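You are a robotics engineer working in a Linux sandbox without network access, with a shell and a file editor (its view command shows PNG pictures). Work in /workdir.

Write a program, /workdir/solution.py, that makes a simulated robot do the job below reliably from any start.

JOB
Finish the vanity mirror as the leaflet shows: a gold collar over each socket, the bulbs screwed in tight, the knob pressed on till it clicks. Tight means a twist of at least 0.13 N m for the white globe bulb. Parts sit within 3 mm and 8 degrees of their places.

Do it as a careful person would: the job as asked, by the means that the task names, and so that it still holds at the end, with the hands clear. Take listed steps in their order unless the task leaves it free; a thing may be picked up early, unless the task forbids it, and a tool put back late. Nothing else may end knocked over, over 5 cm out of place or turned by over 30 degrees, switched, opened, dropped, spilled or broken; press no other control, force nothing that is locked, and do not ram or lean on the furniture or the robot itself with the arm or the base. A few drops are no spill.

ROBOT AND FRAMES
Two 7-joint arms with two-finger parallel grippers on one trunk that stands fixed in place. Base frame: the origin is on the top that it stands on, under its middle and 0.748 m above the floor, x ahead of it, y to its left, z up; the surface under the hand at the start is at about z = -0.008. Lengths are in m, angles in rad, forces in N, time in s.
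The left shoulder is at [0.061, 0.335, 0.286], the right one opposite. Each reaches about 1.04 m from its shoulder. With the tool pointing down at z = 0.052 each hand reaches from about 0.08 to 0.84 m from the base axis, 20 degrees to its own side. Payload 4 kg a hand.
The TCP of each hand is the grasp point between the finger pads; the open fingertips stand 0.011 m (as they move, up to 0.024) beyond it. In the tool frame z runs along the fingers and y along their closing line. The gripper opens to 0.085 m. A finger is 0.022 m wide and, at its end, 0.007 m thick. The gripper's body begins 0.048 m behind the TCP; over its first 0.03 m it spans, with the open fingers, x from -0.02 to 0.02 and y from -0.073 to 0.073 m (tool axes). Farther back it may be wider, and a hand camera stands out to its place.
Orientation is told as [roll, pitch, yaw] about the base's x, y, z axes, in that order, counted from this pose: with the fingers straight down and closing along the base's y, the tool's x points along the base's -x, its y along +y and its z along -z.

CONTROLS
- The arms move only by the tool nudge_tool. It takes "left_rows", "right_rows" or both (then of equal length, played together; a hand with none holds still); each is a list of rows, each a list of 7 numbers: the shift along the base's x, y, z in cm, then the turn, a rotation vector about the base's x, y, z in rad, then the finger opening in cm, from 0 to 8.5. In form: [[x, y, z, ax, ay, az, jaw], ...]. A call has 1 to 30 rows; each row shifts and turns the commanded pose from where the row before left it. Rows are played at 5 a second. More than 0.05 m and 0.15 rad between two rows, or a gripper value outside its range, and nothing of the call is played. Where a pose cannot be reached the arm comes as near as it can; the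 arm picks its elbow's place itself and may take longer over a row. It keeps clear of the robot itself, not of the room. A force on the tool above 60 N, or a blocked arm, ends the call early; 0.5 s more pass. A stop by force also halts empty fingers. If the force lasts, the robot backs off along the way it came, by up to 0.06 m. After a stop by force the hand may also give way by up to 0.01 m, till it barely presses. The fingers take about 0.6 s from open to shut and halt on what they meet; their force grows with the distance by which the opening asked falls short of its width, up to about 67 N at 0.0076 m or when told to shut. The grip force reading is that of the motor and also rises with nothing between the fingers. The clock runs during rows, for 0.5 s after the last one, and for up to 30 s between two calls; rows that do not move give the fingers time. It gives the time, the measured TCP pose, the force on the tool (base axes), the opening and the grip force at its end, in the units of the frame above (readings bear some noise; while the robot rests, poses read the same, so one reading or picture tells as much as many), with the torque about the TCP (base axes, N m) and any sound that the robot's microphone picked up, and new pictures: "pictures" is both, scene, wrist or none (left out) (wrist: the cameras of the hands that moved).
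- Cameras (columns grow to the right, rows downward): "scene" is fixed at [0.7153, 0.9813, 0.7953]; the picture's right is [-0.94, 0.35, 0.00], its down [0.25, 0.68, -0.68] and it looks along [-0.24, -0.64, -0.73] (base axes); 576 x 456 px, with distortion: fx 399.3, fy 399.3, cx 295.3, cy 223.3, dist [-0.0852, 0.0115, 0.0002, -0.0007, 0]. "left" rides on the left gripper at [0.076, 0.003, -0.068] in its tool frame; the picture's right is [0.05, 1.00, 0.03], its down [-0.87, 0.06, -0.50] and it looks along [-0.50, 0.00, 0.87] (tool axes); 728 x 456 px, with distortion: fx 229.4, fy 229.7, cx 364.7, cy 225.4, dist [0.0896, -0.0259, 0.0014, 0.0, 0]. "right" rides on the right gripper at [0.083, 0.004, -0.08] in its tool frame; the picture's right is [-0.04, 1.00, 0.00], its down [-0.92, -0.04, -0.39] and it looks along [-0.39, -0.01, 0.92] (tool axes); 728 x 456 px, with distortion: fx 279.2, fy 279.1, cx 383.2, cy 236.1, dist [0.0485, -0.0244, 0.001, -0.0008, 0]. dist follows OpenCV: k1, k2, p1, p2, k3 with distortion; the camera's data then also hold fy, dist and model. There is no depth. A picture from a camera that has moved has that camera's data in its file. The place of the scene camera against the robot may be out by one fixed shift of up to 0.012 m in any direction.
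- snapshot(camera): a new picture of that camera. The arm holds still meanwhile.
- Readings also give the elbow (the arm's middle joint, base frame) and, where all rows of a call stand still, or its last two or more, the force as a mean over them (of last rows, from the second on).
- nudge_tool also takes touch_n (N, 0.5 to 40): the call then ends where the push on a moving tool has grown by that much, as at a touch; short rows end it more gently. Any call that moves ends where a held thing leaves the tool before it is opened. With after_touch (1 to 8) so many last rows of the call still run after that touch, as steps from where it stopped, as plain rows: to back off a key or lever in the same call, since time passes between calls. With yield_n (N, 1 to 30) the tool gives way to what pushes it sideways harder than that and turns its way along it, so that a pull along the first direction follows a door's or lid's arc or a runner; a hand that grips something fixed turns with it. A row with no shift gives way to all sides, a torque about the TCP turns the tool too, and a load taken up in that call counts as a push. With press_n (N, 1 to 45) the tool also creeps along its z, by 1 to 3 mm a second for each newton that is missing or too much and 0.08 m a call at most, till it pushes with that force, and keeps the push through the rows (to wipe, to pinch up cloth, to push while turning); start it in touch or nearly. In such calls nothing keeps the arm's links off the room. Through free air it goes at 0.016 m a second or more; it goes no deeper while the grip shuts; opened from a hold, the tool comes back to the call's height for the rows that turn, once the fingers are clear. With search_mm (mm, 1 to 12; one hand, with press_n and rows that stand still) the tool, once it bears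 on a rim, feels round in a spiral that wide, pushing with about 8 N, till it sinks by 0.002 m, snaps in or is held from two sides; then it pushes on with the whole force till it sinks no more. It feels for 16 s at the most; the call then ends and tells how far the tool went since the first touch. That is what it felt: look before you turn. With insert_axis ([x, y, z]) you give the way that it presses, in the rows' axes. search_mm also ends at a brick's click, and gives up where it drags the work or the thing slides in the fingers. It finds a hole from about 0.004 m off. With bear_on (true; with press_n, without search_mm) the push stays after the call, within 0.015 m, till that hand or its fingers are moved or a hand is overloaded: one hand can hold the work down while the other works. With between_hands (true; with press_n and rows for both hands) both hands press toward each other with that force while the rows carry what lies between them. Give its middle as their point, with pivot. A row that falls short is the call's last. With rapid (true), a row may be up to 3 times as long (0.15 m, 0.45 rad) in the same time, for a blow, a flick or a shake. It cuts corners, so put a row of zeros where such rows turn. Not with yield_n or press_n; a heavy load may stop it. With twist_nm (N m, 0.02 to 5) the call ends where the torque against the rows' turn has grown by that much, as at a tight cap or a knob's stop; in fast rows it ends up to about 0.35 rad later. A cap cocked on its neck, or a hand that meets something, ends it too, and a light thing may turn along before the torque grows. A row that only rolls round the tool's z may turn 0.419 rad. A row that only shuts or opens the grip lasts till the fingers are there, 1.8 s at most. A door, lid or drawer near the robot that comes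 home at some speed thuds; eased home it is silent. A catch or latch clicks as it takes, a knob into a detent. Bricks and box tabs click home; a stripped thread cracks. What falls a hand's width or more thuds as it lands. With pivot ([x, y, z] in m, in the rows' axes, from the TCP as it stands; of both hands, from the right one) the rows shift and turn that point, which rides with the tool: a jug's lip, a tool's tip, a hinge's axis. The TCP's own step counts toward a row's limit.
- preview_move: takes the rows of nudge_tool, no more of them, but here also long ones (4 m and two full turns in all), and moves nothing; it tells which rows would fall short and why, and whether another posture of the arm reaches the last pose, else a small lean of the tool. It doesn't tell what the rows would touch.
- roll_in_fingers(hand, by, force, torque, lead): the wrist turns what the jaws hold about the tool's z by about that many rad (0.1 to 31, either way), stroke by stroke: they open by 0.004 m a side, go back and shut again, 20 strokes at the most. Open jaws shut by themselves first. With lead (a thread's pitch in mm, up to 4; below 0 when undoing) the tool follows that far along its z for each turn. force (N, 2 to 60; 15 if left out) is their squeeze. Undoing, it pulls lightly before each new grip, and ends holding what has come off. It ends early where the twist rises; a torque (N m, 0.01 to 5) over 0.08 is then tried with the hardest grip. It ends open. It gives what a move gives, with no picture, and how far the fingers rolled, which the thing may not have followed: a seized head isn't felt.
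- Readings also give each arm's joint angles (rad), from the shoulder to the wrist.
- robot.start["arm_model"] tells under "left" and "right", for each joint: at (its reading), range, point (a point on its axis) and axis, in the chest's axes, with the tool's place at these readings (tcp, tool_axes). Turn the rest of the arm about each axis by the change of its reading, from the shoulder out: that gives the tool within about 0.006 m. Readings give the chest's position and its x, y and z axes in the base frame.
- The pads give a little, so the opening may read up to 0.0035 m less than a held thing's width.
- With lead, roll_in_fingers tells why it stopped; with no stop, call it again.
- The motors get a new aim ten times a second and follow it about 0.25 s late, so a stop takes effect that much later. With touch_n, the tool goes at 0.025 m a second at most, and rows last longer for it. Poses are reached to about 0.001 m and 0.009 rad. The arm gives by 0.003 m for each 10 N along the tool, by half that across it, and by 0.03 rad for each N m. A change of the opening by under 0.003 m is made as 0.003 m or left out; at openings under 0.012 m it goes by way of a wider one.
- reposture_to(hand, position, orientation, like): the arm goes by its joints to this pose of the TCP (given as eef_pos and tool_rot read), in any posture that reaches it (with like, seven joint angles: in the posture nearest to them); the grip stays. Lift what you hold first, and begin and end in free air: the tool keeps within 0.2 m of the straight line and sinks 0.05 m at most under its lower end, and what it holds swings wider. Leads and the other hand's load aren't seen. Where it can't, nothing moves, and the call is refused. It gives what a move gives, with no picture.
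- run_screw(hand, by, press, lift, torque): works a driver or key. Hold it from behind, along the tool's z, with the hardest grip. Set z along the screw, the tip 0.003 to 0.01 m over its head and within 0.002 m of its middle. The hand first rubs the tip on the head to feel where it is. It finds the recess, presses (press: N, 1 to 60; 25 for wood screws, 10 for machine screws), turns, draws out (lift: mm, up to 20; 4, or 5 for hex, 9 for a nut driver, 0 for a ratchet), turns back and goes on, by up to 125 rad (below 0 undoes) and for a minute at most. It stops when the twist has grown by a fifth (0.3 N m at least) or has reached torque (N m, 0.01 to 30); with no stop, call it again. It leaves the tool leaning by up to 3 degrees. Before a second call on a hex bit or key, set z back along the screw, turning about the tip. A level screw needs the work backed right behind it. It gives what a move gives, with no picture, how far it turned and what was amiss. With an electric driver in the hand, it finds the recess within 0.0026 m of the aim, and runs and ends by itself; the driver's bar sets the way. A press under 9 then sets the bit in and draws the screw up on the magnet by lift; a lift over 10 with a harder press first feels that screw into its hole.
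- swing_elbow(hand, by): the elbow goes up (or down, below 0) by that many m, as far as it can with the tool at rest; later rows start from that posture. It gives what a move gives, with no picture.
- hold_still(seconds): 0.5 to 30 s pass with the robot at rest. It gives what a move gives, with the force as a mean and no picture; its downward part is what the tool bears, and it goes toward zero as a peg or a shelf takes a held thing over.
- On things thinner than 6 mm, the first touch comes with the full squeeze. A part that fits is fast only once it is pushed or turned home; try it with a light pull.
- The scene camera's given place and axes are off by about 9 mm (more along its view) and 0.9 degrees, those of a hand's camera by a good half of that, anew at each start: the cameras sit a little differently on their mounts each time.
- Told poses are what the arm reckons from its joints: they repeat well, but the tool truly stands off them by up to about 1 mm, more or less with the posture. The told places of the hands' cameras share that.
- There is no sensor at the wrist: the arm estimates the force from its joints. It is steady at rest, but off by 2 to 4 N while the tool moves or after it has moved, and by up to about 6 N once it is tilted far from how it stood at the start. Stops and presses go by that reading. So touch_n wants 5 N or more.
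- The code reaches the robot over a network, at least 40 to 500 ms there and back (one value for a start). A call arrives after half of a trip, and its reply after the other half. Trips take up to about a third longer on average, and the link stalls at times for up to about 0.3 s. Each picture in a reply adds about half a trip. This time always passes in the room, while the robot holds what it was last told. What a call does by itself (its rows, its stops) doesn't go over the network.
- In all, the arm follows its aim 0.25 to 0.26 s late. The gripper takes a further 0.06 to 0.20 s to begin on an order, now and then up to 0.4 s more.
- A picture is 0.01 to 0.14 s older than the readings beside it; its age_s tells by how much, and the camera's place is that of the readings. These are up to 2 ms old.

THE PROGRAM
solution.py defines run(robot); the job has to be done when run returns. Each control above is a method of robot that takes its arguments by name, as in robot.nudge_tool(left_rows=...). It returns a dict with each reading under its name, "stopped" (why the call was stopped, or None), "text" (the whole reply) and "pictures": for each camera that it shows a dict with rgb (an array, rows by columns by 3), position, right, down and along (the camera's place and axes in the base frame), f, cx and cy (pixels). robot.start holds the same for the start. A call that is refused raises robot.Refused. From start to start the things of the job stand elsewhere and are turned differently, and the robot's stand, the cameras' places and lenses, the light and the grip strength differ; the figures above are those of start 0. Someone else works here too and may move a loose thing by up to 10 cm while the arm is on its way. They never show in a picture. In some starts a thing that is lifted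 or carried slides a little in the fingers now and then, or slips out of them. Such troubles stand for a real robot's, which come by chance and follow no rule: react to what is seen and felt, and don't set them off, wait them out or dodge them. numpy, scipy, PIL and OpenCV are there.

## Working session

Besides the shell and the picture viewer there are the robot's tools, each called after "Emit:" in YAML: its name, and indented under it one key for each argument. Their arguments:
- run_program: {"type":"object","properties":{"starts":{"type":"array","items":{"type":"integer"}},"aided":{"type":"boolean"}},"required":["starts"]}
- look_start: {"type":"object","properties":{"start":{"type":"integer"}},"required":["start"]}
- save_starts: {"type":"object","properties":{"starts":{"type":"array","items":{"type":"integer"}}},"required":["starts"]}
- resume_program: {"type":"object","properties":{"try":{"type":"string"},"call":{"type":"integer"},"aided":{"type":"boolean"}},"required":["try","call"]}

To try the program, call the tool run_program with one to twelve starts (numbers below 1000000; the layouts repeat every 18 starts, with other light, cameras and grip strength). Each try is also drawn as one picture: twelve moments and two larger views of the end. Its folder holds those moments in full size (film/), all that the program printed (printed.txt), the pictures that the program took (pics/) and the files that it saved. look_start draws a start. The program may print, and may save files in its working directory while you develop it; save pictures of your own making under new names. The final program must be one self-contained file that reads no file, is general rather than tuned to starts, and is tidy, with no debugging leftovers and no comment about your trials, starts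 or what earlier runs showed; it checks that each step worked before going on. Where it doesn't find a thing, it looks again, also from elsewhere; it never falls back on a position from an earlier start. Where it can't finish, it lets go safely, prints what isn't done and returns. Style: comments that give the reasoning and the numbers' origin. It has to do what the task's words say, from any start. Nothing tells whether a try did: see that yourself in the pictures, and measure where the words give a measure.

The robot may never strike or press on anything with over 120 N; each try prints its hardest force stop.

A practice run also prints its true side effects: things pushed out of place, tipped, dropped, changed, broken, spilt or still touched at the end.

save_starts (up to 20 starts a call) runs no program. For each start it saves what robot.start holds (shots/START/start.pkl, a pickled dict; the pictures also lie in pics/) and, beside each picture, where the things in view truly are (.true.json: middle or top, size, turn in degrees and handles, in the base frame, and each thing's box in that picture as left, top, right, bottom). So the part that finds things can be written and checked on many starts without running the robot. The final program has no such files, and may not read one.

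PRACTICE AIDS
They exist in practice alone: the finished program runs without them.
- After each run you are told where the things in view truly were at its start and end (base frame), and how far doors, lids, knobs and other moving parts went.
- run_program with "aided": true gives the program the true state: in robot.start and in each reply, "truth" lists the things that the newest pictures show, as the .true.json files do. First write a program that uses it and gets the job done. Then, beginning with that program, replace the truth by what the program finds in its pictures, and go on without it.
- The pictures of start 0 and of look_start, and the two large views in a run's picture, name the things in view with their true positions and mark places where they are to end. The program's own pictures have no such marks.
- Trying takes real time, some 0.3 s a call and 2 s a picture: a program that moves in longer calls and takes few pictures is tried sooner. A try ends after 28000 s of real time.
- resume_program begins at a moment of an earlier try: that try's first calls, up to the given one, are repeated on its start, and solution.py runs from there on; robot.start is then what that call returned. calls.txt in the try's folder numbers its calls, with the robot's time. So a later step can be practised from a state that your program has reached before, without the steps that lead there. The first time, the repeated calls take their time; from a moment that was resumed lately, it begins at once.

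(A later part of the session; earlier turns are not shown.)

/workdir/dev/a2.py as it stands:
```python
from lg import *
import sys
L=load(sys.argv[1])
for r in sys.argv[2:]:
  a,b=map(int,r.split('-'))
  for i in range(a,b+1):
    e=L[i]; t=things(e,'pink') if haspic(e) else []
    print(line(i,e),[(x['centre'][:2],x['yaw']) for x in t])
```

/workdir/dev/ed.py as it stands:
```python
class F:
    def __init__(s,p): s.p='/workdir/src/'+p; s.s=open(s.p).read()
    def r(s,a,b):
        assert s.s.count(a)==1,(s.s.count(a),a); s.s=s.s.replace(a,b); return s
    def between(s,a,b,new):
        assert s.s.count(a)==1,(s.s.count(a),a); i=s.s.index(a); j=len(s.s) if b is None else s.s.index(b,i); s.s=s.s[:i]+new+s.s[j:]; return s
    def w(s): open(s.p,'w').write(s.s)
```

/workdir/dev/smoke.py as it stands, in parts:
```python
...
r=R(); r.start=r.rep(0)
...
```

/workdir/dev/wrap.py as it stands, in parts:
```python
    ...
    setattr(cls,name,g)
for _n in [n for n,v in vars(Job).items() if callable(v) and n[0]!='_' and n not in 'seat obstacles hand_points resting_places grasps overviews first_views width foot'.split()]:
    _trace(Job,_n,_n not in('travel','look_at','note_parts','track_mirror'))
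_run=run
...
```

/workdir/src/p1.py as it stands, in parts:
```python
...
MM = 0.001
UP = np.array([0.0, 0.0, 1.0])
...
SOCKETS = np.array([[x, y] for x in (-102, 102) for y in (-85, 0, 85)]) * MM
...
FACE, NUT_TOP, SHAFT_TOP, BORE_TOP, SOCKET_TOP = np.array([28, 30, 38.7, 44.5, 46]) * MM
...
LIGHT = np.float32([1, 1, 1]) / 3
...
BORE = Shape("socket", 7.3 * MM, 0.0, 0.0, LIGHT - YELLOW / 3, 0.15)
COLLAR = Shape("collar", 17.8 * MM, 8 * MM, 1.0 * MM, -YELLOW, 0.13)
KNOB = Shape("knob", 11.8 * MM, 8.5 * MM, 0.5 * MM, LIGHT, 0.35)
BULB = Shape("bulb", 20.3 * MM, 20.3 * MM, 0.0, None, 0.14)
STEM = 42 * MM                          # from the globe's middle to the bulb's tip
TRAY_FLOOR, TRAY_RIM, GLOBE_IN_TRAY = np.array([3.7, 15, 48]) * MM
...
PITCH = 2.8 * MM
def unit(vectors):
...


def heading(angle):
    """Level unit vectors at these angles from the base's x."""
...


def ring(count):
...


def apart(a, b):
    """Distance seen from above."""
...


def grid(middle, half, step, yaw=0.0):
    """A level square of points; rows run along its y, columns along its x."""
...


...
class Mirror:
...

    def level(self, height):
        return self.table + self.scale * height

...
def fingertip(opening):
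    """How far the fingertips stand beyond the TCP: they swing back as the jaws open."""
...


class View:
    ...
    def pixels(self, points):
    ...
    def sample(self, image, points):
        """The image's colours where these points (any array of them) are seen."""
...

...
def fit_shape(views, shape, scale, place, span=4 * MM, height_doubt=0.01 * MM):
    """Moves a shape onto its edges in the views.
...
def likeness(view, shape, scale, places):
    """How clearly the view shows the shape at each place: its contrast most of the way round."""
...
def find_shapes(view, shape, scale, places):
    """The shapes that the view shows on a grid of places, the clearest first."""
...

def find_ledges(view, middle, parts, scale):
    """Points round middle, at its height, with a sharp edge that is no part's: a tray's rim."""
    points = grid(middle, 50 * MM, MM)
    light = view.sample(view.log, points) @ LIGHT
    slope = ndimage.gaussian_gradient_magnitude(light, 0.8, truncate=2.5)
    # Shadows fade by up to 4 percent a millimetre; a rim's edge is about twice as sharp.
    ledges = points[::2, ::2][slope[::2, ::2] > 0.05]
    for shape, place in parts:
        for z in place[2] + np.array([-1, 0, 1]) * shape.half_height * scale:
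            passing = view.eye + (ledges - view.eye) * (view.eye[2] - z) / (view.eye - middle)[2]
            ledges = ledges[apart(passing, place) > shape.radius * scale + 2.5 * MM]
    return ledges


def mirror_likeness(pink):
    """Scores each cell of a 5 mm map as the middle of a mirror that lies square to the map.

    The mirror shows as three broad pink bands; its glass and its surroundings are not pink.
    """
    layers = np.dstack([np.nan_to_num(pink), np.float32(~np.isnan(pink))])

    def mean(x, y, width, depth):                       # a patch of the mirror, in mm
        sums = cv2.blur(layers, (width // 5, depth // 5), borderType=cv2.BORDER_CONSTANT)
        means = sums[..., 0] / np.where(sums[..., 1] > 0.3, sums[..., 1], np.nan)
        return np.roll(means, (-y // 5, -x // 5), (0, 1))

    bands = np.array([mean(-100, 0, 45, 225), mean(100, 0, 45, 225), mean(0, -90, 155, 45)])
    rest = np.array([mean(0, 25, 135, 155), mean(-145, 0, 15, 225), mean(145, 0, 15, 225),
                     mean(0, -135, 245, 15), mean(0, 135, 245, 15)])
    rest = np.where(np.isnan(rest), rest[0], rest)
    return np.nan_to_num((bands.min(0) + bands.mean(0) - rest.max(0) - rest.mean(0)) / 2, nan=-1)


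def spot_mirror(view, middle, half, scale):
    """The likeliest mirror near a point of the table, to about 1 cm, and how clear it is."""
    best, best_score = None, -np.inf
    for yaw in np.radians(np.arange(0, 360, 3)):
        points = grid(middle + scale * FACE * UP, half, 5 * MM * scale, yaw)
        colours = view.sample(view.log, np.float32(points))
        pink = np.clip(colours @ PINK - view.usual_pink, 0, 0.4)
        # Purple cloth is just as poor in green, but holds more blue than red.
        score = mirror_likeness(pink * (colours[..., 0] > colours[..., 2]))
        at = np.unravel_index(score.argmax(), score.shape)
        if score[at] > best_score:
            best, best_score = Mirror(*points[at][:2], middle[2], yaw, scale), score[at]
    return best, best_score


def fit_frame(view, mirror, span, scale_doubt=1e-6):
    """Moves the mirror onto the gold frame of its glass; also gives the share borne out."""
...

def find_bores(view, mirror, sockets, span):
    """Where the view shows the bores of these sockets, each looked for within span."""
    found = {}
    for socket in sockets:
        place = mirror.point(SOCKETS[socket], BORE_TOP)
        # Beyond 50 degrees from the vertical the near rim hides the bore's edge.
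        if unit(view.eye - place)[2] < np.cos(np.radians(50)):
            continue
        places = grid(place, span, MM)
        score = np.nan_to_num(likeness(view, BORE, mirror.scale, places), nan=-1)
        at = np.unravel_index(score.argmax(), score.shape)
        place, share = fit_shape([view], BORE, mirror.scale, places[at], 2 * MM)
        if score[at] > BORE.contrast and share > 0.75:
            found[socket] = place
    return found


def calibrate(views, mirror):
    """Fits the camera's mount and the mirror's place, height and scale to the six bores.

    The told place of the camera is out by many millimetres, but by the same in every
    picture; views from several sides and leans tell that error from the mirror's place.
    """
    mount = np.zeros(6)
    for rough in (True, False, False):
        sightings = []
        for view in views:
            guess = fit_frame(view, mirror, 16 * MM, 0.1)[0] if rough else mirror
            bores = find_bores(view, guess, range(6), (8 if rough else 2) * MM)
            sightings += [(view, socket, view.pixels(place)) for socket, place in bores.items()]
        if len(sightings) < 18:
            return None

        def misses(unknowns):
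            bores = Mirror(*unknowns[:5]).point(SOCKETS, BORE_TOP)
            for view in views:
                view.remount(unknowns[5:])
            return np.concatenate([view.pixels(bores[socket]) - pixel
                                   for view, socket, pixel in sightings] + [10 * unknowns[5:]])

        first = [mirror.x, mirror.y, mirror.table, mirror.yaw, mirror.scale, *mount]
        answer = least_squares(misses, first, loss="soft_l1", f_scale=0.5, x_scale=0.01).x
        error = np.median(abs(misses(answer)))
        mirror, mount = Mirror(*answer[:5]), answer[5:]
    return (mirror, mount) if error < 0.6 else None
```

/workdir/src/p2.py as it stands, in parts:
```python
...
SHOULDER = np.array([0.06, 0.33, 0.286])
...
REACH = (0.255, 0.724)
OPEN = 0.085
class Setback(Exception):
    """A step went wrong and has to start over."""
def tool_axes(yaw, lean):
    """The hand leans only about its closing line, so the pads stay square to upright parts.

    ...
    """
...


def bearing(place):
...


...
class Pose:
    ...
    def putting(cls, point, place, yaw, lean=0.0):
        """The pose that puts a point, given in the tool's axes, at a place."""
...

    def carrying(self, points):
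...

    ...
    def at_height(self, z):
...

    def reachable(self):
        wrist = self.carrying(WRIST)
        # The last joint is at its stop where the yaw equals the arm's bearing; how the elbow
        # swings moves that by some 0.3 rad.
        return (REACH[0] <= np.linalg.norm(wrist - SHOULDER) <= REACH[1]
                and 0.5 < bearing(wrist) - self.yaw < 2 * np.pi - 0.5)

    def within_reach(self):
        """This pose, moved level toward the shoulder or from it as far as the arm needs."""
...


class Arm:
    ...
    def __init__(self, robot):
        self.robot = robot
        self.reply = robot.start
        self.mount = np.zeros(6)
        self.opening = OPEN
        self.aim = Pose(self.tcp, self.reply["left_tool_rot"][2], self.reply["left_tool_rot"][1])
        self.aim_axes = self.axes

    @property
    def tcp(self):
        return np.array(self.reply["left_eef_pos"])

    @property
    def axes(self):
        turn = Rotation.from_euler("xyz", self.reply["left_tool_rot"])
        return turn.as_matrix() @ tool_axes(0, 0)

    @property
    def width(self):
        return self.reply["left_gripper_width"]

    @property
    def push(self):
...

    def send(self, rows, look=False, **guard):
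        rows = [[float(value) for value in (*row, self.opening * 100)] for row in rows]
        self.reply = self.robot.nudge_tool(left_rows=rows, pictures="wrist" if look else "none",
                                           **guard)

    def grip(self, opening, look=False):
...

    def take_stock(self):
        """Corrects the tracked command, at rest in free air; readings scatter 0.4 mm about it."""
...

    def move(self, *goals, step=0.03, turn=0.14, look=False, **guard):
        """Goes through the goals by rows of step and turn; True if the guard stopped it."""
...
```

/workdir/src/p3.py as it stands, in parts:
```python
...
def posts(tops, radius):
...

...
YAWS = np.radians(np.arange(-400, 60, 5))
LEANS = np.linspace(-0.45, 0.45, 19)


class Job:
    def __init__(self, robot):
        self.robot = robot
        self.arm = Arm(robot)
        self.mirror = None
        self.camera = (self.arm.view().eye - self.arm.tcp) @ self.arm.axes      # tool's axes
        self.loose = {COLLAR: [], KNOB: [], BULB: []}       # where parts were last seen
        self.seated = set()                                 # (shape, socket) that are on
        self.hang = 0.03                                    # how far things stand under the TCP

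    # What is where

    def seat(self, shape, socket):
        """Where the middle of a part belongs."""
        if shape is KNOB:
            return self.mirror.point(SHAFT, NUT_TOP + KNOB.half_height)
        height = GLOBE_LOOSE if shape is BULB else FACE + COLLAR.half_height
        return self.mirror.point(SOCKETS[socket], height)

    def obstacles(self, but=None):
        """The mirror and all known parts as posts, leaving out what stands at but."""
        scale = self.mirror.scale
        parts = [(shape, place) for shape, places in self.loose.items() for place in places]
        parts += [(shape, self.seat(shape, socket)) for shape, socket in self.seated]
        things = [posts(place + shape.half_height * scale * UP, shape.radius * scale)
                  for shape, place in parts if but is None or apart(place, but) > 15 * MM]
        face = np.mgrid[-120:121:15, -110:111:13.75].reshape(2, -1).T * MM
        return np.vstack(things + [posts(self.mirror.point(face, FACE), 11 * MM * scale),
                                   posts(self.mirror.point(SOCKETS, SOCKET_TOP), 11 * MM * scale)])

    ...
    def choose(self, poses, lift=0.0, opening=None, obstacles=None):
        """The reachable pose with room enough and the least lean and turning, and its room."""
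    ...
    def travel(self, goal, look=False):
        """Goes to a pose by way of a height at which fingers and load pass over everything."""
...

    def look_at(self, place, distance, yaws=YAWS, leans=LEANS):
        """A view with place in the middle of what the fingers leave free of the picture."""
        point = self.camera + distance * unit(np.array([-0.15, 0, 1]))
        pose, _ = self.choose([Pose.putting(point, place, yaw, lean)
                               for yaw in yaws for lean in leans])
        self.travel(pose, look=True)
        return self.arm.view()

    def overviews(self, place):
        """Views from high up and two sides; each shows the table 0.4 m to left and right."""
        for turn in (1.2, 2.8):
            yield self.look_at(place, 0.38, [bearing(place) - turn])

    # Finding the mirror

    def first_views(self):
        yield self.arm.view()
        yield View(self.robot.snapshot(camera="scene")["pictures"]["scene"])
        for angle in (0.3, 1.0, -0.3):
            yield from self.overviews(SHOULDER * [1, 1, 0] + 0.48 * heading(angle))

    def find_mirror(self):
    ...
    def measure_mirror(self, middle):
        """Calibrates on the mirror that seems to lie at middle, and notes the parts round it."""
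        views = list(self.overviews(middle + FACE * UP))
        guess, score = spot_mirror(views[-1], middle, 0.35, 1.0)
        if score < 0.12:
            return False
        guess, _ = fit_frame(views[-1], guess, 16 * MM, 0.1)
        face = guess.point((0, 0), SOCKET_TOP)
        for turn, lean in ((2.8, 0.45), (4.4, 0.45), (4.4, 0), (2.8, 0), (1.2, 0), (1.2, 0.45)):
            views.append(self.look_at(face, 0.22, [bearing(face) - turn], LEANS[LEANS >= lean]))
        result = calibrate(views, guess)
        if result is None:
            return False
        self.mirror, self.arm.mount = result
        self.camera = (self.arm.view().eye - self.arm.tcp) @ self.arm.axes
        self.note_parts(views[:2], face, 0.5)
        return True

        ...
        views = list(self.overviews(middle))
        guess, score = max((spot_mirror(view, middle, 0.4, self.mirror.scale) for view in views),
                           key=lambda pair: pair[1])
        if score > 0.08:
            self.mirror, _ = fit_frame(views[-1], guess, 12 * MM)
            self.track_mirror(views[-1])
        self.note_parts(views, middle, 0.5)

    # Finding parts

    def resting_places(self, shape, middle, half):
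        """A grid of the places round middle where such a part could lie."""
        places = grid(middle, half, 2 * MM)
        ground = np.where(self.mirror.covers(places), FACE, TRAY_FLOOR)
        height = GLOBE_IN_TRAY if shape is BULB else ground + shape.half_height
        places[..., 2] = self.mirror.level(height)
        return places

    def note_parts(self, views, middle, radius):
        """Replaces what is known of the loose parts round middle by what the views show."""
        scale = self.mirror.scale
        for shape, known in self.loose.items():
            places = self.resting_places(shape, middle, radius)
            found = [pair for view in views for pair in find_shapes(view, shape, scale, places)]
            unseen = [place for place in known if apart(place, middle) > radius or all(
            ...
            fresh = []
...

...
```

```bash
cd /workdir/dev && cp -r ../src ../src_v1 && cat > e1.py <<'E'
from ed import F
F('p1.py').r('''    def level(self, height):
''','''    def turned(self, angle, pivot):
        """The mirror turned about one of its own points."""
        other = replace(self, yaw=self.yaw + angle)
        return other.shifted(self.point(pivot, 0) - other.point(pivot, 0))

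    def shifted(self, shift):
        return replace(self, x=self.x + shift[0], y=self.y + shift[1])

    def level(self, height):
''').between('def find_ledges','def mirror_likeness','''def find_rims(view, middle, parts, scale):
    """Points near middle, at its height, that lie on long straight edges, as a tray's rim has."""
    rims = []
    for yaw in np.radians(np.arange(0, 180, 3)):
        points = grid(middle, 45 * MM, 1.5 * MM, yaw)
        slope = np.gradient(view.sample(view.log, points) @ LIGHT, 1.5, axis=1)
        for shape, place in parts:
            for z in place[2] + np.array([-1, 0, 1]) * shape.half_height * scale:
                passing = view.eye + (points - view.eye) * (view.eye[2] - z) / (view.eye - middle)[2]
                slope[apart(passing, place) < shape.radius * scale + 2.5 * MM] = np.nan
        # A part's shadow can be as steep as a rim (over 3.5 percent a millimetre), but it is
        # short and bent, so it never fills half of a column.
        for steep in (slope > 0.035, slope < -0.035):
            straight = steep.sum(0) > np.maximum(np.sum(~np.isnan(slope), 0) / 2, 18)
            rims.append(points[::2][(steep & straight)[::2]])
    return np.unique(np.vstack(rims).round(3), axis=0)


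''').r('''def spot_mirror(view, middle, half, scale):''','''def spot_mirror(view, middle, half, scale=1.0, yaws=np.radians(np.arange(0, 360, 3))):''').r('''    for yaw in np.radians(np.arange(0, 360, 3)):
        points = grid(middle + scale''','''    for yaw in yaws:
        points = grid(middle + scale''').between('def find_bores','def calibrate','''def find_near(view, shape, scale, expected, span):
    """The shape's place within span of where it is expected; None unless it shows clearly."""
    # Beyond 50 degrees from the vertical the near rim of a socket hides its bore's edge.
    if unit(view.eye - expected)[2] < np.cos(np.radians(50)):
        return None
    places = grid(expected, span, MM)
    score = np.nan_to_num(likeness(view, shape, scale, places), nan=-1)
    likeliest = places[np.unravel_index(score.argmax(), score.shape)]
    place, share = max((fit_shape([view], shape, scale, start, 2 * MM)
                        for start in (likeliest, expected)), key=lambda fit: fit[1])
    return place if score.max() > shape.contrast and share > 0.75 else None


''').r('''            bores = find_bores(view, guess, range(6), (8 if rough else 2) * MM)
            sightings += [(view, socket, view.pixels(place)) for socket, place in bores.items()]
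''','''            for socket, expected in enumerate(guess.point(SOCKETS, BORE_TOP)):
                bore = find_near(view, BORE, guess.scale, expected, (8 if rough else 2) * MM)
                if bore is not None:
                    sightings.append((view, socket, view.pixels(bore)))
''').w()

F('p2.py').r('''        self.opening = OPEN
''','''        self.opening = OPEN
        self.snaps = 0                  # how many the microphone has picked up
''').r('''                                           **guard)
''','''                                           **guard)
        self.snaps += "snap" in str(self.reply.get("heard"))
''').r('''    @property
    def push(self):''','''    @property
    def holding(self):
        """Parts are gripped by asking for at least 8 mm less than their width."""
        return self.width > self.opening + 3.5 * MM

    @property
    def push(self):''').w()

F('p3.py').between('''        self.seated = set()   ''','''    # What is where''','''        self.balked = []                                    # where picking up has failed
        self.seated = set()                                 # (shape, socket) that are on
        self.origin = None                                  # the pose that took the held part
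        self.hang = 0.03                                    # how far things stand under the TCP
        self.turned = np.zeros(6)                           # how far each bulb is screwed in
        self.threads = []                                   # the same, of those that are tight

''').between('''    def look_at(''','''    # Finding the mirror''','''    def look_at(self, place, distance, yaws=YAWS, leans=LEANS):
        """A view with place in the middle of what the fingers leave free of the picture."""
        point = self.camera + distance * unit(np.array([-0.15, 0, 1]))
        poses = [Pose.putting(point, place, yaw, lean) for yaw in yaws for lean in leans]
        if not any(pose.reachable() for pose in poses):
            poses = [pose.within_reach() for pose in poses]
        self.travel(self.choose(poses)[0], look=True)
        return self.arm.view()

    def overviews(self, place):
        """Three views that show the table 0.4 m all round, from above the leaflet's top."""
        return [self.look_at(place, 0.4, [bearing(place) - turn]) for turn in (1.1, 3.1, 5.1)]

''').between('''        views = list(self.overviews(middle + FACE * UP))''','''    # Finding parts''','''        views = self.overviews(middle + FACE * UP)
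        guess, score, view = max(((*spot_mirror(view, middle, 0.35), view) for view in views),
                                 key=lambda spotted: spotted[1])
        if score < 0.12:
            return False
        guess, _ = fit_frame(view, guess, 16 * MM, 0.1)
        face = guess.point((0, 0), SOCKET_TOP)
        for turn, lean in ((4.4, 0.45), (4.4, 0), (2.8, 0), (2.8, 0.45), (1.2, 0.45), (1.2, 0)):
            views.append(self.look_at(face, 0.22, [bearing(face) - turn], LEANS[LEANS >= lean]))
        result = calibrate(views, guess)
        if result is None:
            return False
        self.mirror, self.arm.mount = result
        self.camera = (self.arm.view().eye - self.arm.tcp) @ self.arm.axes
        self.loose = self.parts_in(views[:3], face, 0.46)
        return True

    def track_mirror(self, view):
        """Follows the mirror, which slides at a touch; gives the sockets that the view shows."""
        mirror, share = fit_frame(view, self.mirror, 8 * MM)
        if share < 0.4:
            mirror = self.mirror
        found = {}
        for socket, xy in enumerate(SOCKETS):
            marks = [] if (BULB, socket) in self.seated else [(BORE, BORE_TOP)]
            # The contact in a bore may gleam and spoil its outline; the collar then stands in.
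            if marks and (COLLAR, socket) in self.seated:
                marks.append((COLLAR, FACE + COLLAR.half_height))
            for shape, height in marks:
                place = find_near(view, shape, mirror.scale, mirror.point(xy, height), 6 * MM)
                if place is not None:
                    found[socket] = place * [1, 1, 0]
                    break
        if found:
            seen, xy = np.array(list(found.values())), SOCKETS[list(found)]
            a, b = mirror.point(xy, 0) - mirror.point(xy.mean(0), 0), seen - seen.mean(0)
            turn = np.arctan2(np.cross(a, b)[:, 2].sum(), (a * b).sum() + 1e-9)
            mirror = mirror.turned(turn, xy.mean(0))
            mirror = mirror.shifted(seen.mean(0) - mirror.point(xy.mean(0), 0))
        self.mirror = mirror
        return found

    def survey(self, offset=np.zeros(3)):
        """Finds the mirror and the loose parts anew, from above its middle or beside that."""
        middle, yaws = self.mirror.point((0, 0), 0), self.mirror.yaw + np.arange(-0.8, 0.81, 0.05)
        views = self.overviews(middle + offset + FACE * UP)
        fits = [(*fit_frame(view, guess, 12 * MM), view) for view in views for guess in
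                (self.mirror, spot_mirror(view, middle, 0.3, self.mirror.scale, yaws)[0])]
        mirror, share, view = max(fits, key=lambda fit: fit[1])
        if share > 0.6:
            self.mirror = mirror
            self.track_mirror(view)
        self.loose = self.parts_in(views, middle + offset, 0.46)
        return views

''').between('''    def note_parts(''',None,'''    def parts_in(self, views, middle, radius):
        """The loose parts round middle, the clearest of each shape first.

        Most of the views that cover a place have to agree.  That rules out the leaflet's
        drawings and the hand's dark reflection, which seem to lie elsewhere in each.
        """
        scale, parts = self.mirror.scale, {}
        for shape in self.loose:
            places = self.resting_places(shape, middle, radius)
            found = sorted((pair for view in views
                            for pair in find_shapes(view, shape, scale, places)),
                           key=lambda pair: -pair[0])
            taken, parts[shape] = [self.seat(*part) for part in self.seated], []
            for _, place in found:
                votes = sum(apart(place, other) < shape.radius for _, other in found)
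                covering = sum(np.isfinite(likeness(view, shape, scale, place[None])[0])
                               for view in views)
                if 2 * votes > covering and all(apart(place, other) > 1.5 * shape.radius
                                                for other in parts[shape] + taken):
                    parts[shape].append(place)
        return parts

    def next_part(self, shape):
        """The clearest loose part not yet failed on; if none is known, looks from five places."""
        for offset in (np.zeros(3), *0.18 * ring(4)):
            if not self.loose[shape]:
                self.survey(offset)
        if not self.loose[shape]:
            raise Missing(f"no loose {shape.name} is in sight")
        return min(self.loose[shape],
                   key=lambda place: sum(apart(place, other) < 0.02 for other in self.balked))

    # Picking up

    def plan_grasp(self, shape, place, opening, obstacles):
        """A pose that holds the part, with room for the fingers if that can be had."""
        def poses(point, depth):
            return [Pose.putting(point, place - depth(lean) * UP, yaw, lean)
                    for lean in LEANS for yaw in YAWS]

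        if shape is BULB:
            return self.choose(poses(PADS, lambda lean: 0.0), 0.1, opening, obstacles)[0]
        half = shape.half_height * self.mirror.scale
        # The fingers go down till their lower corner is 2 mm over the ground.  In a tray's
        # corner there is room only above the rim, for the part's top 5 mm.
        for most in (half, 8 * MM - half, 5 * MM - half):
            grasp, room = self.choose(
                poses(fingertip(opening) * UP,
                      lambda lean: min(most, half - 2 * MM - 11 * MM * abs(np.sin(lean)))),
                0.1, opening, obstacles)
            if room > 0.7 * MM:
                break
        return grasp

    def pick(self, shape):
        """Grips a loose part of this shape; gives its place in the tool's axes."""
        arm, scale = self.arm, self.mirror.scale
        width = 2 * shape.radius * scale
        expected = self.next_part(shape)
        self.balked.append(expected)
        above = self.look_at(expected, 0.2)
        around = self.parts_in([above], expected, 0.13)
        place = min(around[shape], key=lambda other: apart(other, expected), default=None)
        if place is None or apart(place, expected) > 15 * MM:
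            raise Setback(f"the {shape.name} is not where it was seen")

        parts = [(other, spot) for other, spots in around.items() for spot in spots]
        obstacles = self.obstacles(parts, but=place)
        if shape is not BULB:
            rims = find_rims(above, np.r_[place[:2], self.mirror.level(TRAY_RIM)], parts, scale)
            obstacles = np.vstack([obstacles, posts(rims, 0.0)])
        arm.opening = width + (10 * MM if shape is BULB else 7 * MM)
        grasp = self.plan_grasp(shape, place, arm.opening,
                                obstacles[apart(obstacles, place) < 0.15])

        # A last look from just above: the part may have been moved meanwhile, and the two
        # views together tell if it lies higher or lower than in its tray.
        self.travel(grasp.shifted((shape.half_height + 22 * MM) * UP), look=True)
        near = arm.view()
        found, share = fit_shape([above, near], shape, scale, place, 3 * MM, 5 * MM)
        if share < 0.55 or not likeness(near, shape, scale, found[None])[0] > shape.contrast:
            raise Setback(f"the {shape.name} is not where it was seen")
        if abs(found[2] - place[2]) < 2.2 * MM:
            found, _ = fit_shape([near], shape, scale, place, 3 * MM)
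        grasp = grasp.shifted(found - place)
        if arm.move(grasp.at_height(arm.aim.tcp[2] - 5 * MM), grasp, step=3 * MM, touch_n=6):
            tips = arm.aim.carrying(fingertip(arm.opening) * UP)
            if shape is BULB or tips[2] > found[2] + shape.half_height * scale - 4 * MM:
                raise Setback(f"the fingers met something beside the {shape.name}")
            arm.move(arm.aim.shifted(1.5 * MM * UP))
        arm.grip(width - 8 * MM, look=True)
        if abs(arm.width - width + MM) > 2.5 * MM:
            raise Setback(f"the fingers did not close on the {shape.name}")
        self.balked.pop()
        self.loose[shape] = [other for other in self.loose[shape] if other is not expected]
        self.origin = arm.aim
        return (found - arm.tcp) @ arm.axes * [1, 0, 1]

    # Putting on

    def line_up(self, shape, socket, held, entry):
        """Looks past the held part at its seat; gives the pose that would put it there."""
        arm = self.arm
        for side in (0, 0.03, -0.03):
            seat = self.seat(shape, socket)
            # With the camera over the mirror, the picture shows the glass and other sockets too.
            inward = unit((self.mirror.point((0, 0), 0) - seat) * [1, 1, 0])
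            pose, _ = self.choose([Pose.putting(held, seat, yaw, self.origin.lean)
                                   for yaw in YAWS if -heading(yaw) @ inward > 0.6],
                                  0.06, arm.width + 8 * MM, self.obstacles(but=seat))
            back = tool_axes(pose.yaw, pose.lean) @ [-5 * MM, side, -45 * MM]
            self.travel(pose.shifted(entry * UP + back).within_reach(), look=True)
            if not arm.holding:
                raise Setback(f"the {shape.name} slipped out of the fingers")
            view = arm.view()
            found = self.track_mirror(view)
            if socket in found or len(found) >= (2 if shape is KNOB else 4):
                seat = self.seat(shape, socket)
                seat[:2] = found.get(socket, seat)[:2]
                return Pose.putting(self.find_held(view, shape, held), seat, pose.yaw, pose.lean)
            self.survey()
        raise Setback(f"the seat of the {shape.name} is not in sight")

    def find_held(self, view, shape, held):
        tcp, tool, _ = view.hand
        place, share = fit_shape([view], shape, self.mirror.scale, tcp + tool @ held, 3 * MM)
        return (place - tcp) @ tool if share > 0.25 else held

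    def put_on(self, shape, socket, held):
        """Carries the held part to its seat and lowers it on by touch."""
        arm, scale = self.arm, self.mirror.scale
        foot = scale * (STEM if shape is BULB else shape.half_height)
        self.hang = held[2] + foot
        # How far above its seat the part first meets the socket or shaft.
        entry = (self.mirror.level(SHAFT_TOP if shape is KNOB else SOCKET_TOP) + foot
                 - self.seat(shape, socket)[2])
        arm.move(arm.aim.shifted(25 * MM * UP), step=8 * MM)
        pose = self.line_up(shape, socket, held, entry)
        stride = {COLLAR: 1.2 * MM, KNOB: 0.7 * MM, BULB: 2.5 * MM}[shape]
        for offset in np.vstack([np.zeros(3), ring(6), 2 * ring(10)]) * stride:
            goal = pose.shifted(offset)
            arm.move(goal.shifted((entry + 3 * MM) * UP), step=15 * MM)
            arm.move(goal.shifted((entry + 2 * MM) * UP), goal.shifted(MM * UP),
                     step=1.5 * MM, touch_n=6)
            if arm.tcp[2] - goal.tcp[2] < 3.5 * MM:
                self.let_go()
                self.seated.add((shape, socket))
                return
        raise Setback(f"the {shape.name} does not go on")

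    def let_go(self):
        self.arm.grip(self.arm.width + 9 * MM)
        self.origin, self.hang = None, 0.03

    def check_seated(self, shape, socket):
        self.arm.move(self.arm.aim.shifted(0.05 * UP), look=True)
        view = self.arm.view()
        self.track_mirror(view)
        seat = self.seat(shape, socket)
        place, share = fit_shape([view], shape, self.mirror.scale, seat)
        if share < 0.5 or apart(place, seat) > 2.5 * MM:
            self.seated.discard((shape, socket))
            raise Setback(f"the {shape.name} does not sit right")
        return place

    def press_knob(self):
        arm = self.arm
        top = self.seat(KNOB, None) + KNOB.half_height * self.mirror.scale * UP
        pose, _ = self.choose([Pose.putting(fingertip(0) * UP, top, yaw) for yaw in YAWS])
        arm.grip(0.0)
        self.travel(pose.shifted(15 * MM * UP))
        arm.move(pose.shifted(-2 * MM * UP), step=1.5 * MM, touch_n=6)
        while not arm.snaps and arm.push < 48 and arm.tcp[2] > pose.tcp[2] - 8 * MM:
            arm.move(arm.aim.shifted(-2 * MM * UP), step=MM)
        arm.move(pose.shifted(15 * MM * UP), step=10 * MM)
        if not arm.snaps:
            raise Setback("the knob did not click")

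    # Screwing in

    def bear_down(self):
        """Presses on the held bulb; arm and pads give 1 mm for 2 to 3 N."""
        for _ in range(4):
            missing = PRESS - self.arm.push
            if missing < 4:
                return
            self.arm.move(self.arm.aim.shifted(-missing / 2.6 * MM * UP), step=3 * MM)
        raise Setback("the bulb gives way")

    def ease_off(self):
        self.arm.move(self.arm.aim.at_height(self.arm.tcp[2]), step=3 * MM)
        self.arm.grip(self.arm.width + 11 * MM)

    def regrip(self, yaw):
        self.arm.move(replace(self.arm.aim, yaw=yaw), turn=0.4)
        self.arm.grip(0.0)
        if abs(self.arm.width - 2 * BULB.radius * self.mirror.scale) > 4 * MM:
            raise Setback("the fingers did not close on the bulb")

    def turn_in(self, socket, angle, rate, **options):
        """Turns the held bulb clockwise, following its thread down; True if that was stopped."""
        self.bear_down()
        aim = self.arm.aim
        sink = angle / (2 * np.pi) * PITCH * self.mirror.scale
        stopped = self.arm.move(replace(aim, yaw=aim.yaw - angle).shifted(-sink * UP), turn=rate,
                                **options)
        self.turned[socket] += aim.yaw - self.arm.aim.yaw
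        return stopped

    def mirror_followed(self, socket, most):
        """Whether the last picture shows the mirror turned along with the bulb, by up to most."""
        view, before = self.arm.view(), self.mirror
        mirror, share = max((fit_frame(view, before.turned(-angle, SOCKETS[socket]), 5 * MM)
                             for angle in np.arange(0, most + 0.04, 0.04)), key=lambda fit: fit[1])
        if share > 0.3 and before.yaw - mirror.yaw > 0.03:
            self.mirror = mirror
            self.turned[socket] -= before.yaw - mirror.yaw
        return self.mirror is not before

    def tighten(self, socket):
        for step in range(7):
            self.turn_in(socket, 0.01, 0.015, look=step == 6)
            if self.arm.twist > 0.45:
                return True
        return self.mirror_followed(socket, 0.08)

    def screw_in(self, socket):
        arm = self.arm
        globe = self.check_seated(BULB, socket)
        pose = Pose.putting(PADS, globe, bearing(globe) - 0.7)
        arm.move(pose.at_height(arm.aim.tcp[2]))
        arm.take_stock()
        arm.move(pose, step=4 * MM, touch_n=8)
        free = min(self.threads) - 0.6 if self.threads else 16.5
        while self.turned[socket] < free - 0.1:
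            self.regrip(pose.yaw)
            if self.turn_in(socket, min(4.8, free - self.turned[socket]), 0.4, twist_nm=0.45):
                free = 0.0
            self.ease_off()
        inward = unit((self.mirror.point((0, 0), 0) - globe) * [1, 1, 0])
        watching = max(pose.yaw - np.arange(0, 3.3, 0.1),
                       key=lambda yaw: -heading(yaw - 0.75) @ inward)
        for _ in range(8):
            self.regrip(watching)
            for _ in range(6):
                stopped = self.turn_in(socket, 0.25, 0.02, twist_nm=0.3, look=True)
                if (self.mirror_followed(socket, 0.25) or stopped) and self.tighten(socket):
                    self.threads.append(self.turned[socket])
                    self.ease_off()
                    arm.move(arm.aim.shifted(0.05 * UP), look=True)
                    self.track_mirror(arm.view())
                    return self.turned[socket]
            self.ease_off()
        raise Setback("the bulb does not get tight")

    # The whole

    def fit(self, shape, socket):
        if (shape, socket) not in self.seated:
            self.put_on(shape, socket, self.pick(shape))
        if shape is BULB:
            self.screw_in(socket)
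        else:
            self.check_seated(shape, socket)
        if shape is KNOB:
            self.press_knob()

    def recover(self):
        """Puts a part that is still held back where it was, and looks at everything anew."""
        arm = self.arm
        if arm.holding and self.origin is not None:
            self.travel(self.origin.shifted(25 * MM * UP))
            arm.move(self.origin, step=3 * MM, touch_n=6)
        if arm.holding or self.origin is not None:
            self.let_go()
        self.survey()

    def finish(self):
        self.find_mirror()
        steps = [(COLLAR, s) for s in range(6)] + [(KNOB, None)] + [(BULB, s) for s in range(6)]
        for shape, socket in steps:
            for _ in range(4):
                try:
                    self.fit(shape, socket)
                    break
                except Missing as setback:
                    print(setback)
                    break
                except Setback as setback:
                    print(setback)
                    self.recover()
        self.survey()


def run(robot):
    Job(robot).finish()
''').r('''    def obstacles(self, but=None):''','''    def obstacles(self, more=(), but=None):''').r('''        parts += [(shape, self.seat(shape, socket)) for shape, socket in self.seated]
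''','''        parts += [(shape, self.seat(shape, socket)) for shape, socket in self.seated] + list(more)
''').r('''LEANS = np.linspace(-0.45, 0.45, 19)
''','''LEANS = np.linspace(-0.45, 0.45, 19)
PADS = 10 * MM * UP                     # their middle, in the tool's axes
PRESS = 24


class Missing(Setback):
    """A part is nowhere to be seen, so starting over is of no use."""
''').w()
F('p2.py').r('''        return (REACH[0] <= np.linalg.norm(wrist - SHOULDER) <= REACH[1]''','''        return (REACH[0] - MM < np.linalg.norm(wrist - SHOULDER) < REACH[1] + MM''').w()
E
python3 e1.py && cat smoke.py && sed -i "s/'seat obstacles hand_points resting_places grasps overviews first_views width foot'/'seat obstacles hand_points resting_places overviews first_views'/; s/_n not in('travel','look_at','note_parts','track_mirror')/_n not in('travel','look_at','parts_in','track_mirror','bear_down','ease_off','regrip','turn_in','fit','recover')/" wrap.py && cd .. && ./mk.sh dev
```

```text
# replays a log through the current program until it diverges; catches plain Python errors
from lg import *
import traceback
L=load(sys.argv[1])
class Done(BaseException): pass
class R:
    class Refused(Exception): pass
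    i=0
    def rep(s,i):
        r=dict(L[i]['rep']); r['pictures']={c:{**p,'rgb':cv2.imdecode(p['rgb'],1)} for c,p in r.get('pictures',{}).items()}; r['text']=''; return r
    def nudge_tool(s,**k):
        s.i+=1
        if s.i>=len(L) or k['pictures']!=L[s.i]['args'].get('pictures'): raise Done
        return s.rep(s.i)
r=R(); r.start=r.rep(0)
try: run(r); print('ran to end',r.i)
except Done: print('diverged at',r.i,'of',len(L))
1063 src/sol.py
```

Emit:
run_program:
  starts: [5]
  aided: true

```text
start 5: the program ran to its end; ended at 996 s after 447 calls; force stops 0; side effects: none; picture: runs/014_start5/film.png
truly, at the start (base frame, m): pink vanity mirror middle [0.596, 0.449, 0.014], turned -136.0 degrees; gold bulb collar middle [0.696, 0.702, 0.003], turned -84.0 degrees; gold bulb collar middle [0.753, 0.663, 0.003], turned 134.0 degrees; gold bulb collar middle [0.804, 0.572, 0.003], turned 93.0 degrees; gold bulb collar middle [0.655, 0.668, 0.003], turned 42.0 degrees; gold bulb collar middle [0.728, 0.605, 0.003], turned 15.0 degrees; gold bulb collar middle [0.746, 0.547, 0.003], turned -142.0 degrees; white globe bulb middle [0.393, 0.377, 0.027], turned 37.0 degrees; white globe bulb middle [0.434, 0.31, 0.027], turned -168.0 degrees; white globe bulb middle [0.476, 0.243, 0.027], turned 117.0 degrees; white globe bulb middle [0.338, 0.342, 0.027], turned 150.0 degrees; white globe bulb middle [0.379, 0.276, 0.027], turned -23.0 degrees; white globe bulb middle [0.421, 0.209, 0.027], turned 32.0 degrees; black dimmer knob middle [0.636, 0.721, 0.003], turned -176.0 degrees; blue collar tray middle [0.715, 0.651, -0.003], turned -141.0 degrees; purple pyjama t-shirt middle [0.3, 0.081, 0.021], its own corners (two of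 the hem, then the upper outer ends) [[0.323, -0.028, -0.003], [0.194, 0.064, -0.003], [0.244, 0.056, 0.01], [0.376, 0.05, -0.004]], the middle of its top edge [0.259, 0.148, -0.003], 21% lying open
truly, at the end (base frame, m): pink vanity mirror middle [0.604, 0.454, 0.014], turned -136.0 degrees; gold bulb collar middle [0.618, 0.584, 0.027], turned 165.0 degrees; gold bulb collar middle [0.532, 0.384, 0.027], turned 134.0 degrees; gold bulb collar middle [0.59, 0.325, 0.027], turned 147.0 degrees; gold bulb collar middle [0.474, 0.444, 0.027], turned 41.0 degrees; gold bulb collar middle [0.733, 0.464, 0.027], turned -90.0 degrees; gold bulb collar middle [0.676, 0.523, 0.027], turned 92.0 degrees; white globe bulb middle [0.676, 0.524, 0.051], turned 7.0 degrees; white globe bulb middle [0.617, 0.584, 0.051], turned 171.0 degrees; white globe bulb middle [0.734, 0.464, 0.051], turned 80.0 degrees; white globe bulb middle [0.59, 0.324, 0.051], turned 179.0 degrees; white globe bulb middle [0.532, 0.384, 0.051], turned 6.0 degrees; white globe bulb middle [0.474, 0.444, 0.051], turned 1.0 degrees; black dimmer knob middle [0.541, 0.519, 0.029], turned 153.0 degrees; vanity mirror leaflet middle [0.845, 0.276, 0.127], turned -134.0 degrees; purple pyjama t-shirt middle [0.3, 0.081, 0.021], its own corners (two of the hem, then the upper outer ends) [[0.323, -0.028, -0.003], [0.194, 0.064, -0.003], [0.244, 0.056, 0.01], [0.376, 0.05, -0.004]], the middle of its top edge [0.259, 0.148, -0.003], 21% lying open
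```

```bash
cd /workdir && grep -v "mirror_followed.*False\|let_go\|choose \.\.\|next_part\|plan_grasp\|line_up" runs/014_start5/dbg.txt | sed 's/stopped in row \([0-9]*\) (left hand): the \([a-z]*\).*\(measured one\|tool got\)/row\1 \2/' | cut -c1-150 | tail -n +22; cd dev; python3 a2.py 014_start5 92-150
```

```text
60    check_seated collar 4 -> [524.9 379.6  27.1] t=156
64    pick collar -> [ 0.5 -0.  19.3] t=167
66      find_held V collar [ 0.5 -0.  19.3] -> [-0.8 -1.9 18.9] t=173
68    ! ['put_on'] row6 force None [] [0.5, 1.6, 1.1] 0.11
70    ! ['put_on'] row6 force None [] [1.2, 1.3, 0.3] 0.03
72    ! ['put_on'] row6 force None [] [-0.6, 2.2, -0.3] 0.02
74    ! ['put_on'] row6 force None [] [-0.1, 2.1, 0.6] 0.03
77    put_on collar 5 [ 0.5 -0.  19.3] -> None t=190
78    check_seated collar 5 -> [583.3 320.   27.1] t=191
82    pick knob -> [-0.2 -0.  16. ] t=202
84      find_held V knob [-0.2 -0.  16. ] -> [-0.8 -0.6 16. ] t=207
87    put_on knob None [-0.2 -0.  16. ] -> None t=212
88    check_seated knob None -> [533.  514.7  29.6] t=213
91    ! ['press_knob'] row13 force None [] [0.3, 0.8, 1.8] 0.09
98    ! ['press_knob'] None snap [] [-6.2, 0.6, 25.0] 0.1
99    press_knob -> None t=230
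103    pick bulb -> [-0.3  0.  10.4] t=241
105      find_held V bulb [-0.3  0.  10.4] -> [-0.4 -0.7 10.4] t=246
108    put_on bulb 0 [-0.3  0.  10.4] -> None t=251
109     check_seated bulb 0 -> [609.  580.1  70.4] t=253
161    ! ['turn_in'] row9 torque None [] [0.5, 1.5, 2.3] 0.01
167     tighten 0 -> True t=377
170    screw_in 0 -> 18.39 t=381
174    pick bulb -> [-0.5 -0.  10.8] t=392
176      find_held V bulb [-0.5 -0.  10.8] -> [-0.8 -0.5 10.8] t=398
179    put_on bulb 1 [-0.5 -0.  10.8] -> None t=402
180     check_seated bulb 1 -> [670.8 521.1  70.4] t=404
224    ! ['turn_in'] row7 torque None [] [1.3, 2.2, 1.7] 0.13
228     tighten 1 -> True t=505
231    screw_in 1 -> 18.36 t=510
235    pick bulb -> [ 0.2 -0.   9.8] t=521
237      find_held V bulb [ 0.2 -0.   9.8] -> [ 0.6 -0.5  9.8] t=527
240    put_on bulb 2 [ 0.2 -0.   9.8] -> None t=532
241     check_seated bulb 2 -> [730.3 462.8  70.4] t=534
284    ! ['turn_in'] row7 torque None [] [-0.8, 1.7, 1.2] 0.07
289     tighten 2 -> True t=643
292    screw_in 2 -> 18.36 t=648
296    pick bulb -> [ 0.3 -0.  10.5] t=660
298      find_held V bulb [ 0.3 -0.  10.5] -> [ 1.4 -0.6 10.5] t=665
300    ! ['put_on'] row8 force None [] [-0.7, 1.7, 1.7] 0.04
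301    put_on bulb 3 [ 0.3 -0.  10.5] -> None t=670
302     check_seated bulb 3 -> [472.4 444.5  70.4] t=672
334    ! ['turn_in'] row9 torque None [] [-0.7, 1.2, 2.1] 0.05
337     tighten 3 -> True t=752
340    screw_in 3 -> 18.38 t=757
344    pick bulb -> [ 0.4 -0.   9.8] t=768
346      find_held V bulb [ 0.4 -0.   9.8] -> [-0.2 -1.3  9.8] t=772
348    ! ['put_on'] row8 force None [] [-1.0, 1.6, 1.0] 0.08
349    put_on bulb 4 [ 0.4 -0.   9.8] -> None t=778
350     check_seated bulb 4 -> [530.  384.5  70.4] t=779
386    ! ['turn_in'] row8 torque None [] [0.4, 0.5, 0.3] 0.07
389     tighten 4 -> True t=863
392    screw_in 4 -> 18.37 t=868
396    pick bulb -> [-0.1  0.  10. ] t=878
398      find_held V bulb [-0.1  0.  10. ] -> [-0.7 -0.6 10. ] t=884
400    ! ['put_on'] row8 force None [] [-0.3, 1.9, 1.9] 0.13
401    put_on bulb 5 [-0.1  0.  10. ] -> None t=889
402     check_seated bulb 5 -> [588.7 324.4  70.4] t=890
439    ! ['turn_in'] row7 torque None [] [-0.9, 1.6, 1.2] 0.1
442     tighten 5 -> True t=980
445    screw_in 5 -> 18.35 t=984
448   survey -> ['V', 'V', 'V'] t=996
448  finish -> None t=996
448 cpu 17.815434943
92 press_knob [533.8 515.3  62.8] y-3.053 F[-1.2  2.1  8.1] T0.07 w0.0 g74   []
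93 press_knob [533.8 515.3  62.7] y-3.053 F[-2.5  1.7 11.8] T0.06 w0.0 g74   []
94 press_knob [533.8 515.3  62.6] y-3.053 F[-3.6  1.2 15.4] T0.07 w0.0 g74   []
95 press_knob [533.8 515.3  62.5] y-3.053 F[-4.9  0.8 19.1] T0.07 w0.0 g74   []
96 press_knob [533.9 515.4  62.4] y-3.053 F[-6.   0.4 22.7] T0.05 w0.0 g74   []
97 press_knob [533.6 515.6  61.5] y-3.053 F[-6.2  0.6 25. ] T0.10 w0.0 g74  snap []
98 press_knob [533.  514.   75.9] y-3.053 F[ 0.2  0.9 -1. ] T-0.12 w0.0 g65   []
99 travel [392.2 303.2 165.2] y-3.053 F[0.9 1.6 0.8] T-0.08 w0.0 g66   [([0.596, 0.449], -136.0)]
100 travel [434.8 309.5  90.4] y-3.061 F[1.4 1.4 0.8] T0.07 w50.4 g0   [([0.596, 0.449], -136.0)]
101 pick [435.  311.   49.2] y-3.052 F[1.1 1.  2.1] T0.03 w50.4 g0   []
102 pick [435.  311.1  49.3] y-3.052 F[0.1 1.3 4.9] T0.02 w38.8 g49   [([0.596, 0.449], -136.0)]
103 put_on [434.5 310.8  74.6] y-3.052 F[ 0.4  0.5 -1. ] T-0.08 w38.8 g49   []
104 travel [606.1 583.5 133.6] y2.360 F[0.3 2.1 0.5] T-0.01 w38.8 g49   [([0.596, 0.449], -136.0)]
105 put_on [609.6 579.7  91.7] y2.351 F[0.1 1.8 1.2] T0.05 w38.8 g49   []
106 put_on [609.5 579.2  81.3] y2.351 F[0.3 0.3 2. ] T-0.04 w38.8 g49   []
107 let_go [609.5 579.3  81.4] y2.351 F[0.2 1.1 1.6] T-0.06 w47.6 g0   []
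108 check_seated [609.2 579.3 131.3] y2.351 F[-0.1  1.7  0.2] T-0.07 w47.6 g0   [([0.596, 0.45], -135.0)]
109 screw_in [609.5 579.6 131.2] y-0.280 F[0.8 1.8 0.7] T0.02 w47.6 g0   []
110 screw_in [608.8 579.   80.8] y-0.272 F[-0.5  2.7  1.5] T0.01 w47.6 g0   []
111 regrip [609.  579.2  81.3] y-0.272 F[-0.6  2.6  1.5] T0.03 w47.6 g0   []
112 regrip [609.2 579.7  82.2] y-0.272 F[-0.6  1.2  3.2] T0.06 w38.1 g74   []
113 bear_down [609.2 579.7  82.2] y-0.272 F[-4.8 -1.1 15.5] T0.05 w38.1 g75   []
114 bear_down [609.2 579.7  82.1] y-0.272 F[-6.5 -2.  20. ] T0.05 w38.1 g75   []
115 bear_down [609.2 579.7  82.1] y-0.272 F[-7.7 -2.7 23.2] T0.06 w38.1 g75   []
116 turn_in [610.4 580.2  80. ] y1.211 F[-4.7 -0.3 22.6] T-0.03 w38.1 g75   []
117 ease_off [610.3 580.2  80. ] y1.211 F[2.3 1.9 1.8] T-0.06 w38.5 g75   []
118 ease_off [609.7 579.8  80.7] y1.211 F[-0.1  1.2  0.2] T-0.08 w49.7 g0   []
119 regrip [609.9 578.4  79.7] y-0.274 F[0.6 1.1 0.9] T0.19 w49.7 g0   []
120 regrip [609.5 580.1  81.3] y-0.274 F[2.1 3.2 1.9] T0.12 w36.7 g84   []
121 bear_down [609.5 580.1  81.2] y-0.274 F[-1.9  0.8 13.8] T0.12 w36.7 g84   []
122 bear_down [609.5 580.1  81.2] y-0.274 F[-3.8 -0.5 20. ] T0.11 w36.7 g83   []
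123 bear_down [609.5 580.1  81.2] y-0.274 F[-5.  -1.1 23.1] T0.10 w36.7 g84   []
124 turn_in [610.2 579.   79.2] y1.209 F[-5.6  1.3 23.9] T0.04 w36.7 g83   []
125 ease_off [610.1 579.1  79.2] y1.209 F[2.8 3.5 0.7] T0.03 w36.7 g84   []
126 ease_off [609.1 579.6  79.1] y1.209 F[0.5 1.4 1.3] T-0.06 w47.6 g0   []
127 regrip [610.  579.1  78.4] y-0.267 F[0.1 0.8 1.4] T0.03 w47.6 g0   []
128 regrip [609.3 580.   80. ] y-0.272 F[0.1 1.1 3.7] T0.00 w38.8 g72   []
129 bear_down [609.3 580.   80. ] y-0.272 F[-4.2 -1.1 15.7] T0.00 w38.8 g72   []
130 bear_down [609.3 580.   80. ] y-0.272 F[-4.7 -0.5 20.1] T0.00 w38.8 g71   []
131 turn_in [610.1 578.5  77.6] y1.208 F[-5.7 -2.1 19. ] T-0.03 w38.8 g71   []
132 ease_off [610.  578.6  77.6] y1.208 F[ 1.5 -0.6  2.8] T0.02 w38.8 g71   []
133 ease_off [609.4 579.4  77.3] y1.208 F[-0.9  1.9  0.8] T-0.01 w50.0 g0   []
134 regrip [609.4 579.2  77.4] y-0.271 F[1.3 1.2 0.4] T0.08 w50.0 g0   []
135 regrip [609.2 579.9  77.5] y-0.271 F[1.6 4.  1.1] T0.05 w38.8 g72   []
136 bear_down [609.3 580.   77.1] y-0.271 F[-4.1  0.2 15.8] T0.06 w39.2 g72   []
137 bear_down [609.3 580.   77.1] y-0.271 F[-5.9 -0.7 20.4] T0.03 w39.2 g72   []
138 turn_in [611.1 580.4  76.5] y-2.370 F[-3.7  2.4 16.6] T-0.19 w39.2 g72   []
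139 ease_off [610.7 580.3  76.6] y-2.374 F[2.3 4.9 0.2] T-0.16 w39.2 g72   []
140 ease_off [610.7 580.2  76.6] y-2.374 F[-0.2  1.6 -0.1] T-0.18 w50.8 g0   []
141 regrip [609.1 579.9  74.9] y2.803 F[-1.3  0.8 -0.2] T0.06 w50.8 g0   []
142 regrip [609.2 579.9  76.7] y2.806 F[0.4 0.2 2.5] T-0.03 w38.8 g83   []
143 bear_down [609.2 579.9  76.7] y2.806 F[-4.  -1.1 14.4] T0.00 w38.8 g83   []
144 bear_down [609.2 579.9  76.7] y2.806 F[-6.5 -1.8 20.6] T0.00 w38.5 g84   []
145 turn_in [609.4 580.1  76.6] y2.562 F[-7.5 -0.5 19.9] T-0.06 w38.5 g84   [([0.597, 0.45], -136.0)]
146 bear_down [609.4 580.1  76.6] y2.562 F[-7.1  0.6 21.4] T-0.10 w38.5 g84   []
147 turn_in [610.1 580.1  76.3] y2.311 F[-5.8  0.  22.1] T-0.04 w38.5 g83   [([0.597, 0.45], -136.0)]
148 turn_in [610.5 580.2  76.1] y2.060 F[-4.7  0.7 21.5] T0.05 w38.5 g84   [([0.597, 0.45], -136.0)]
149 turn_in [610.5 580.4  76.1] y1.812 F[-3.9  0.1 22. ] T0.04 w38.5 g84   [([0.597, 0.45], -136.0)]
150 turn_in [610.7 580.4  76. ] y1.565 F[-4.5 -0.3 22.6] T0.01 w38.8 g84   [([0.597, 0.45], -136.0)]
```

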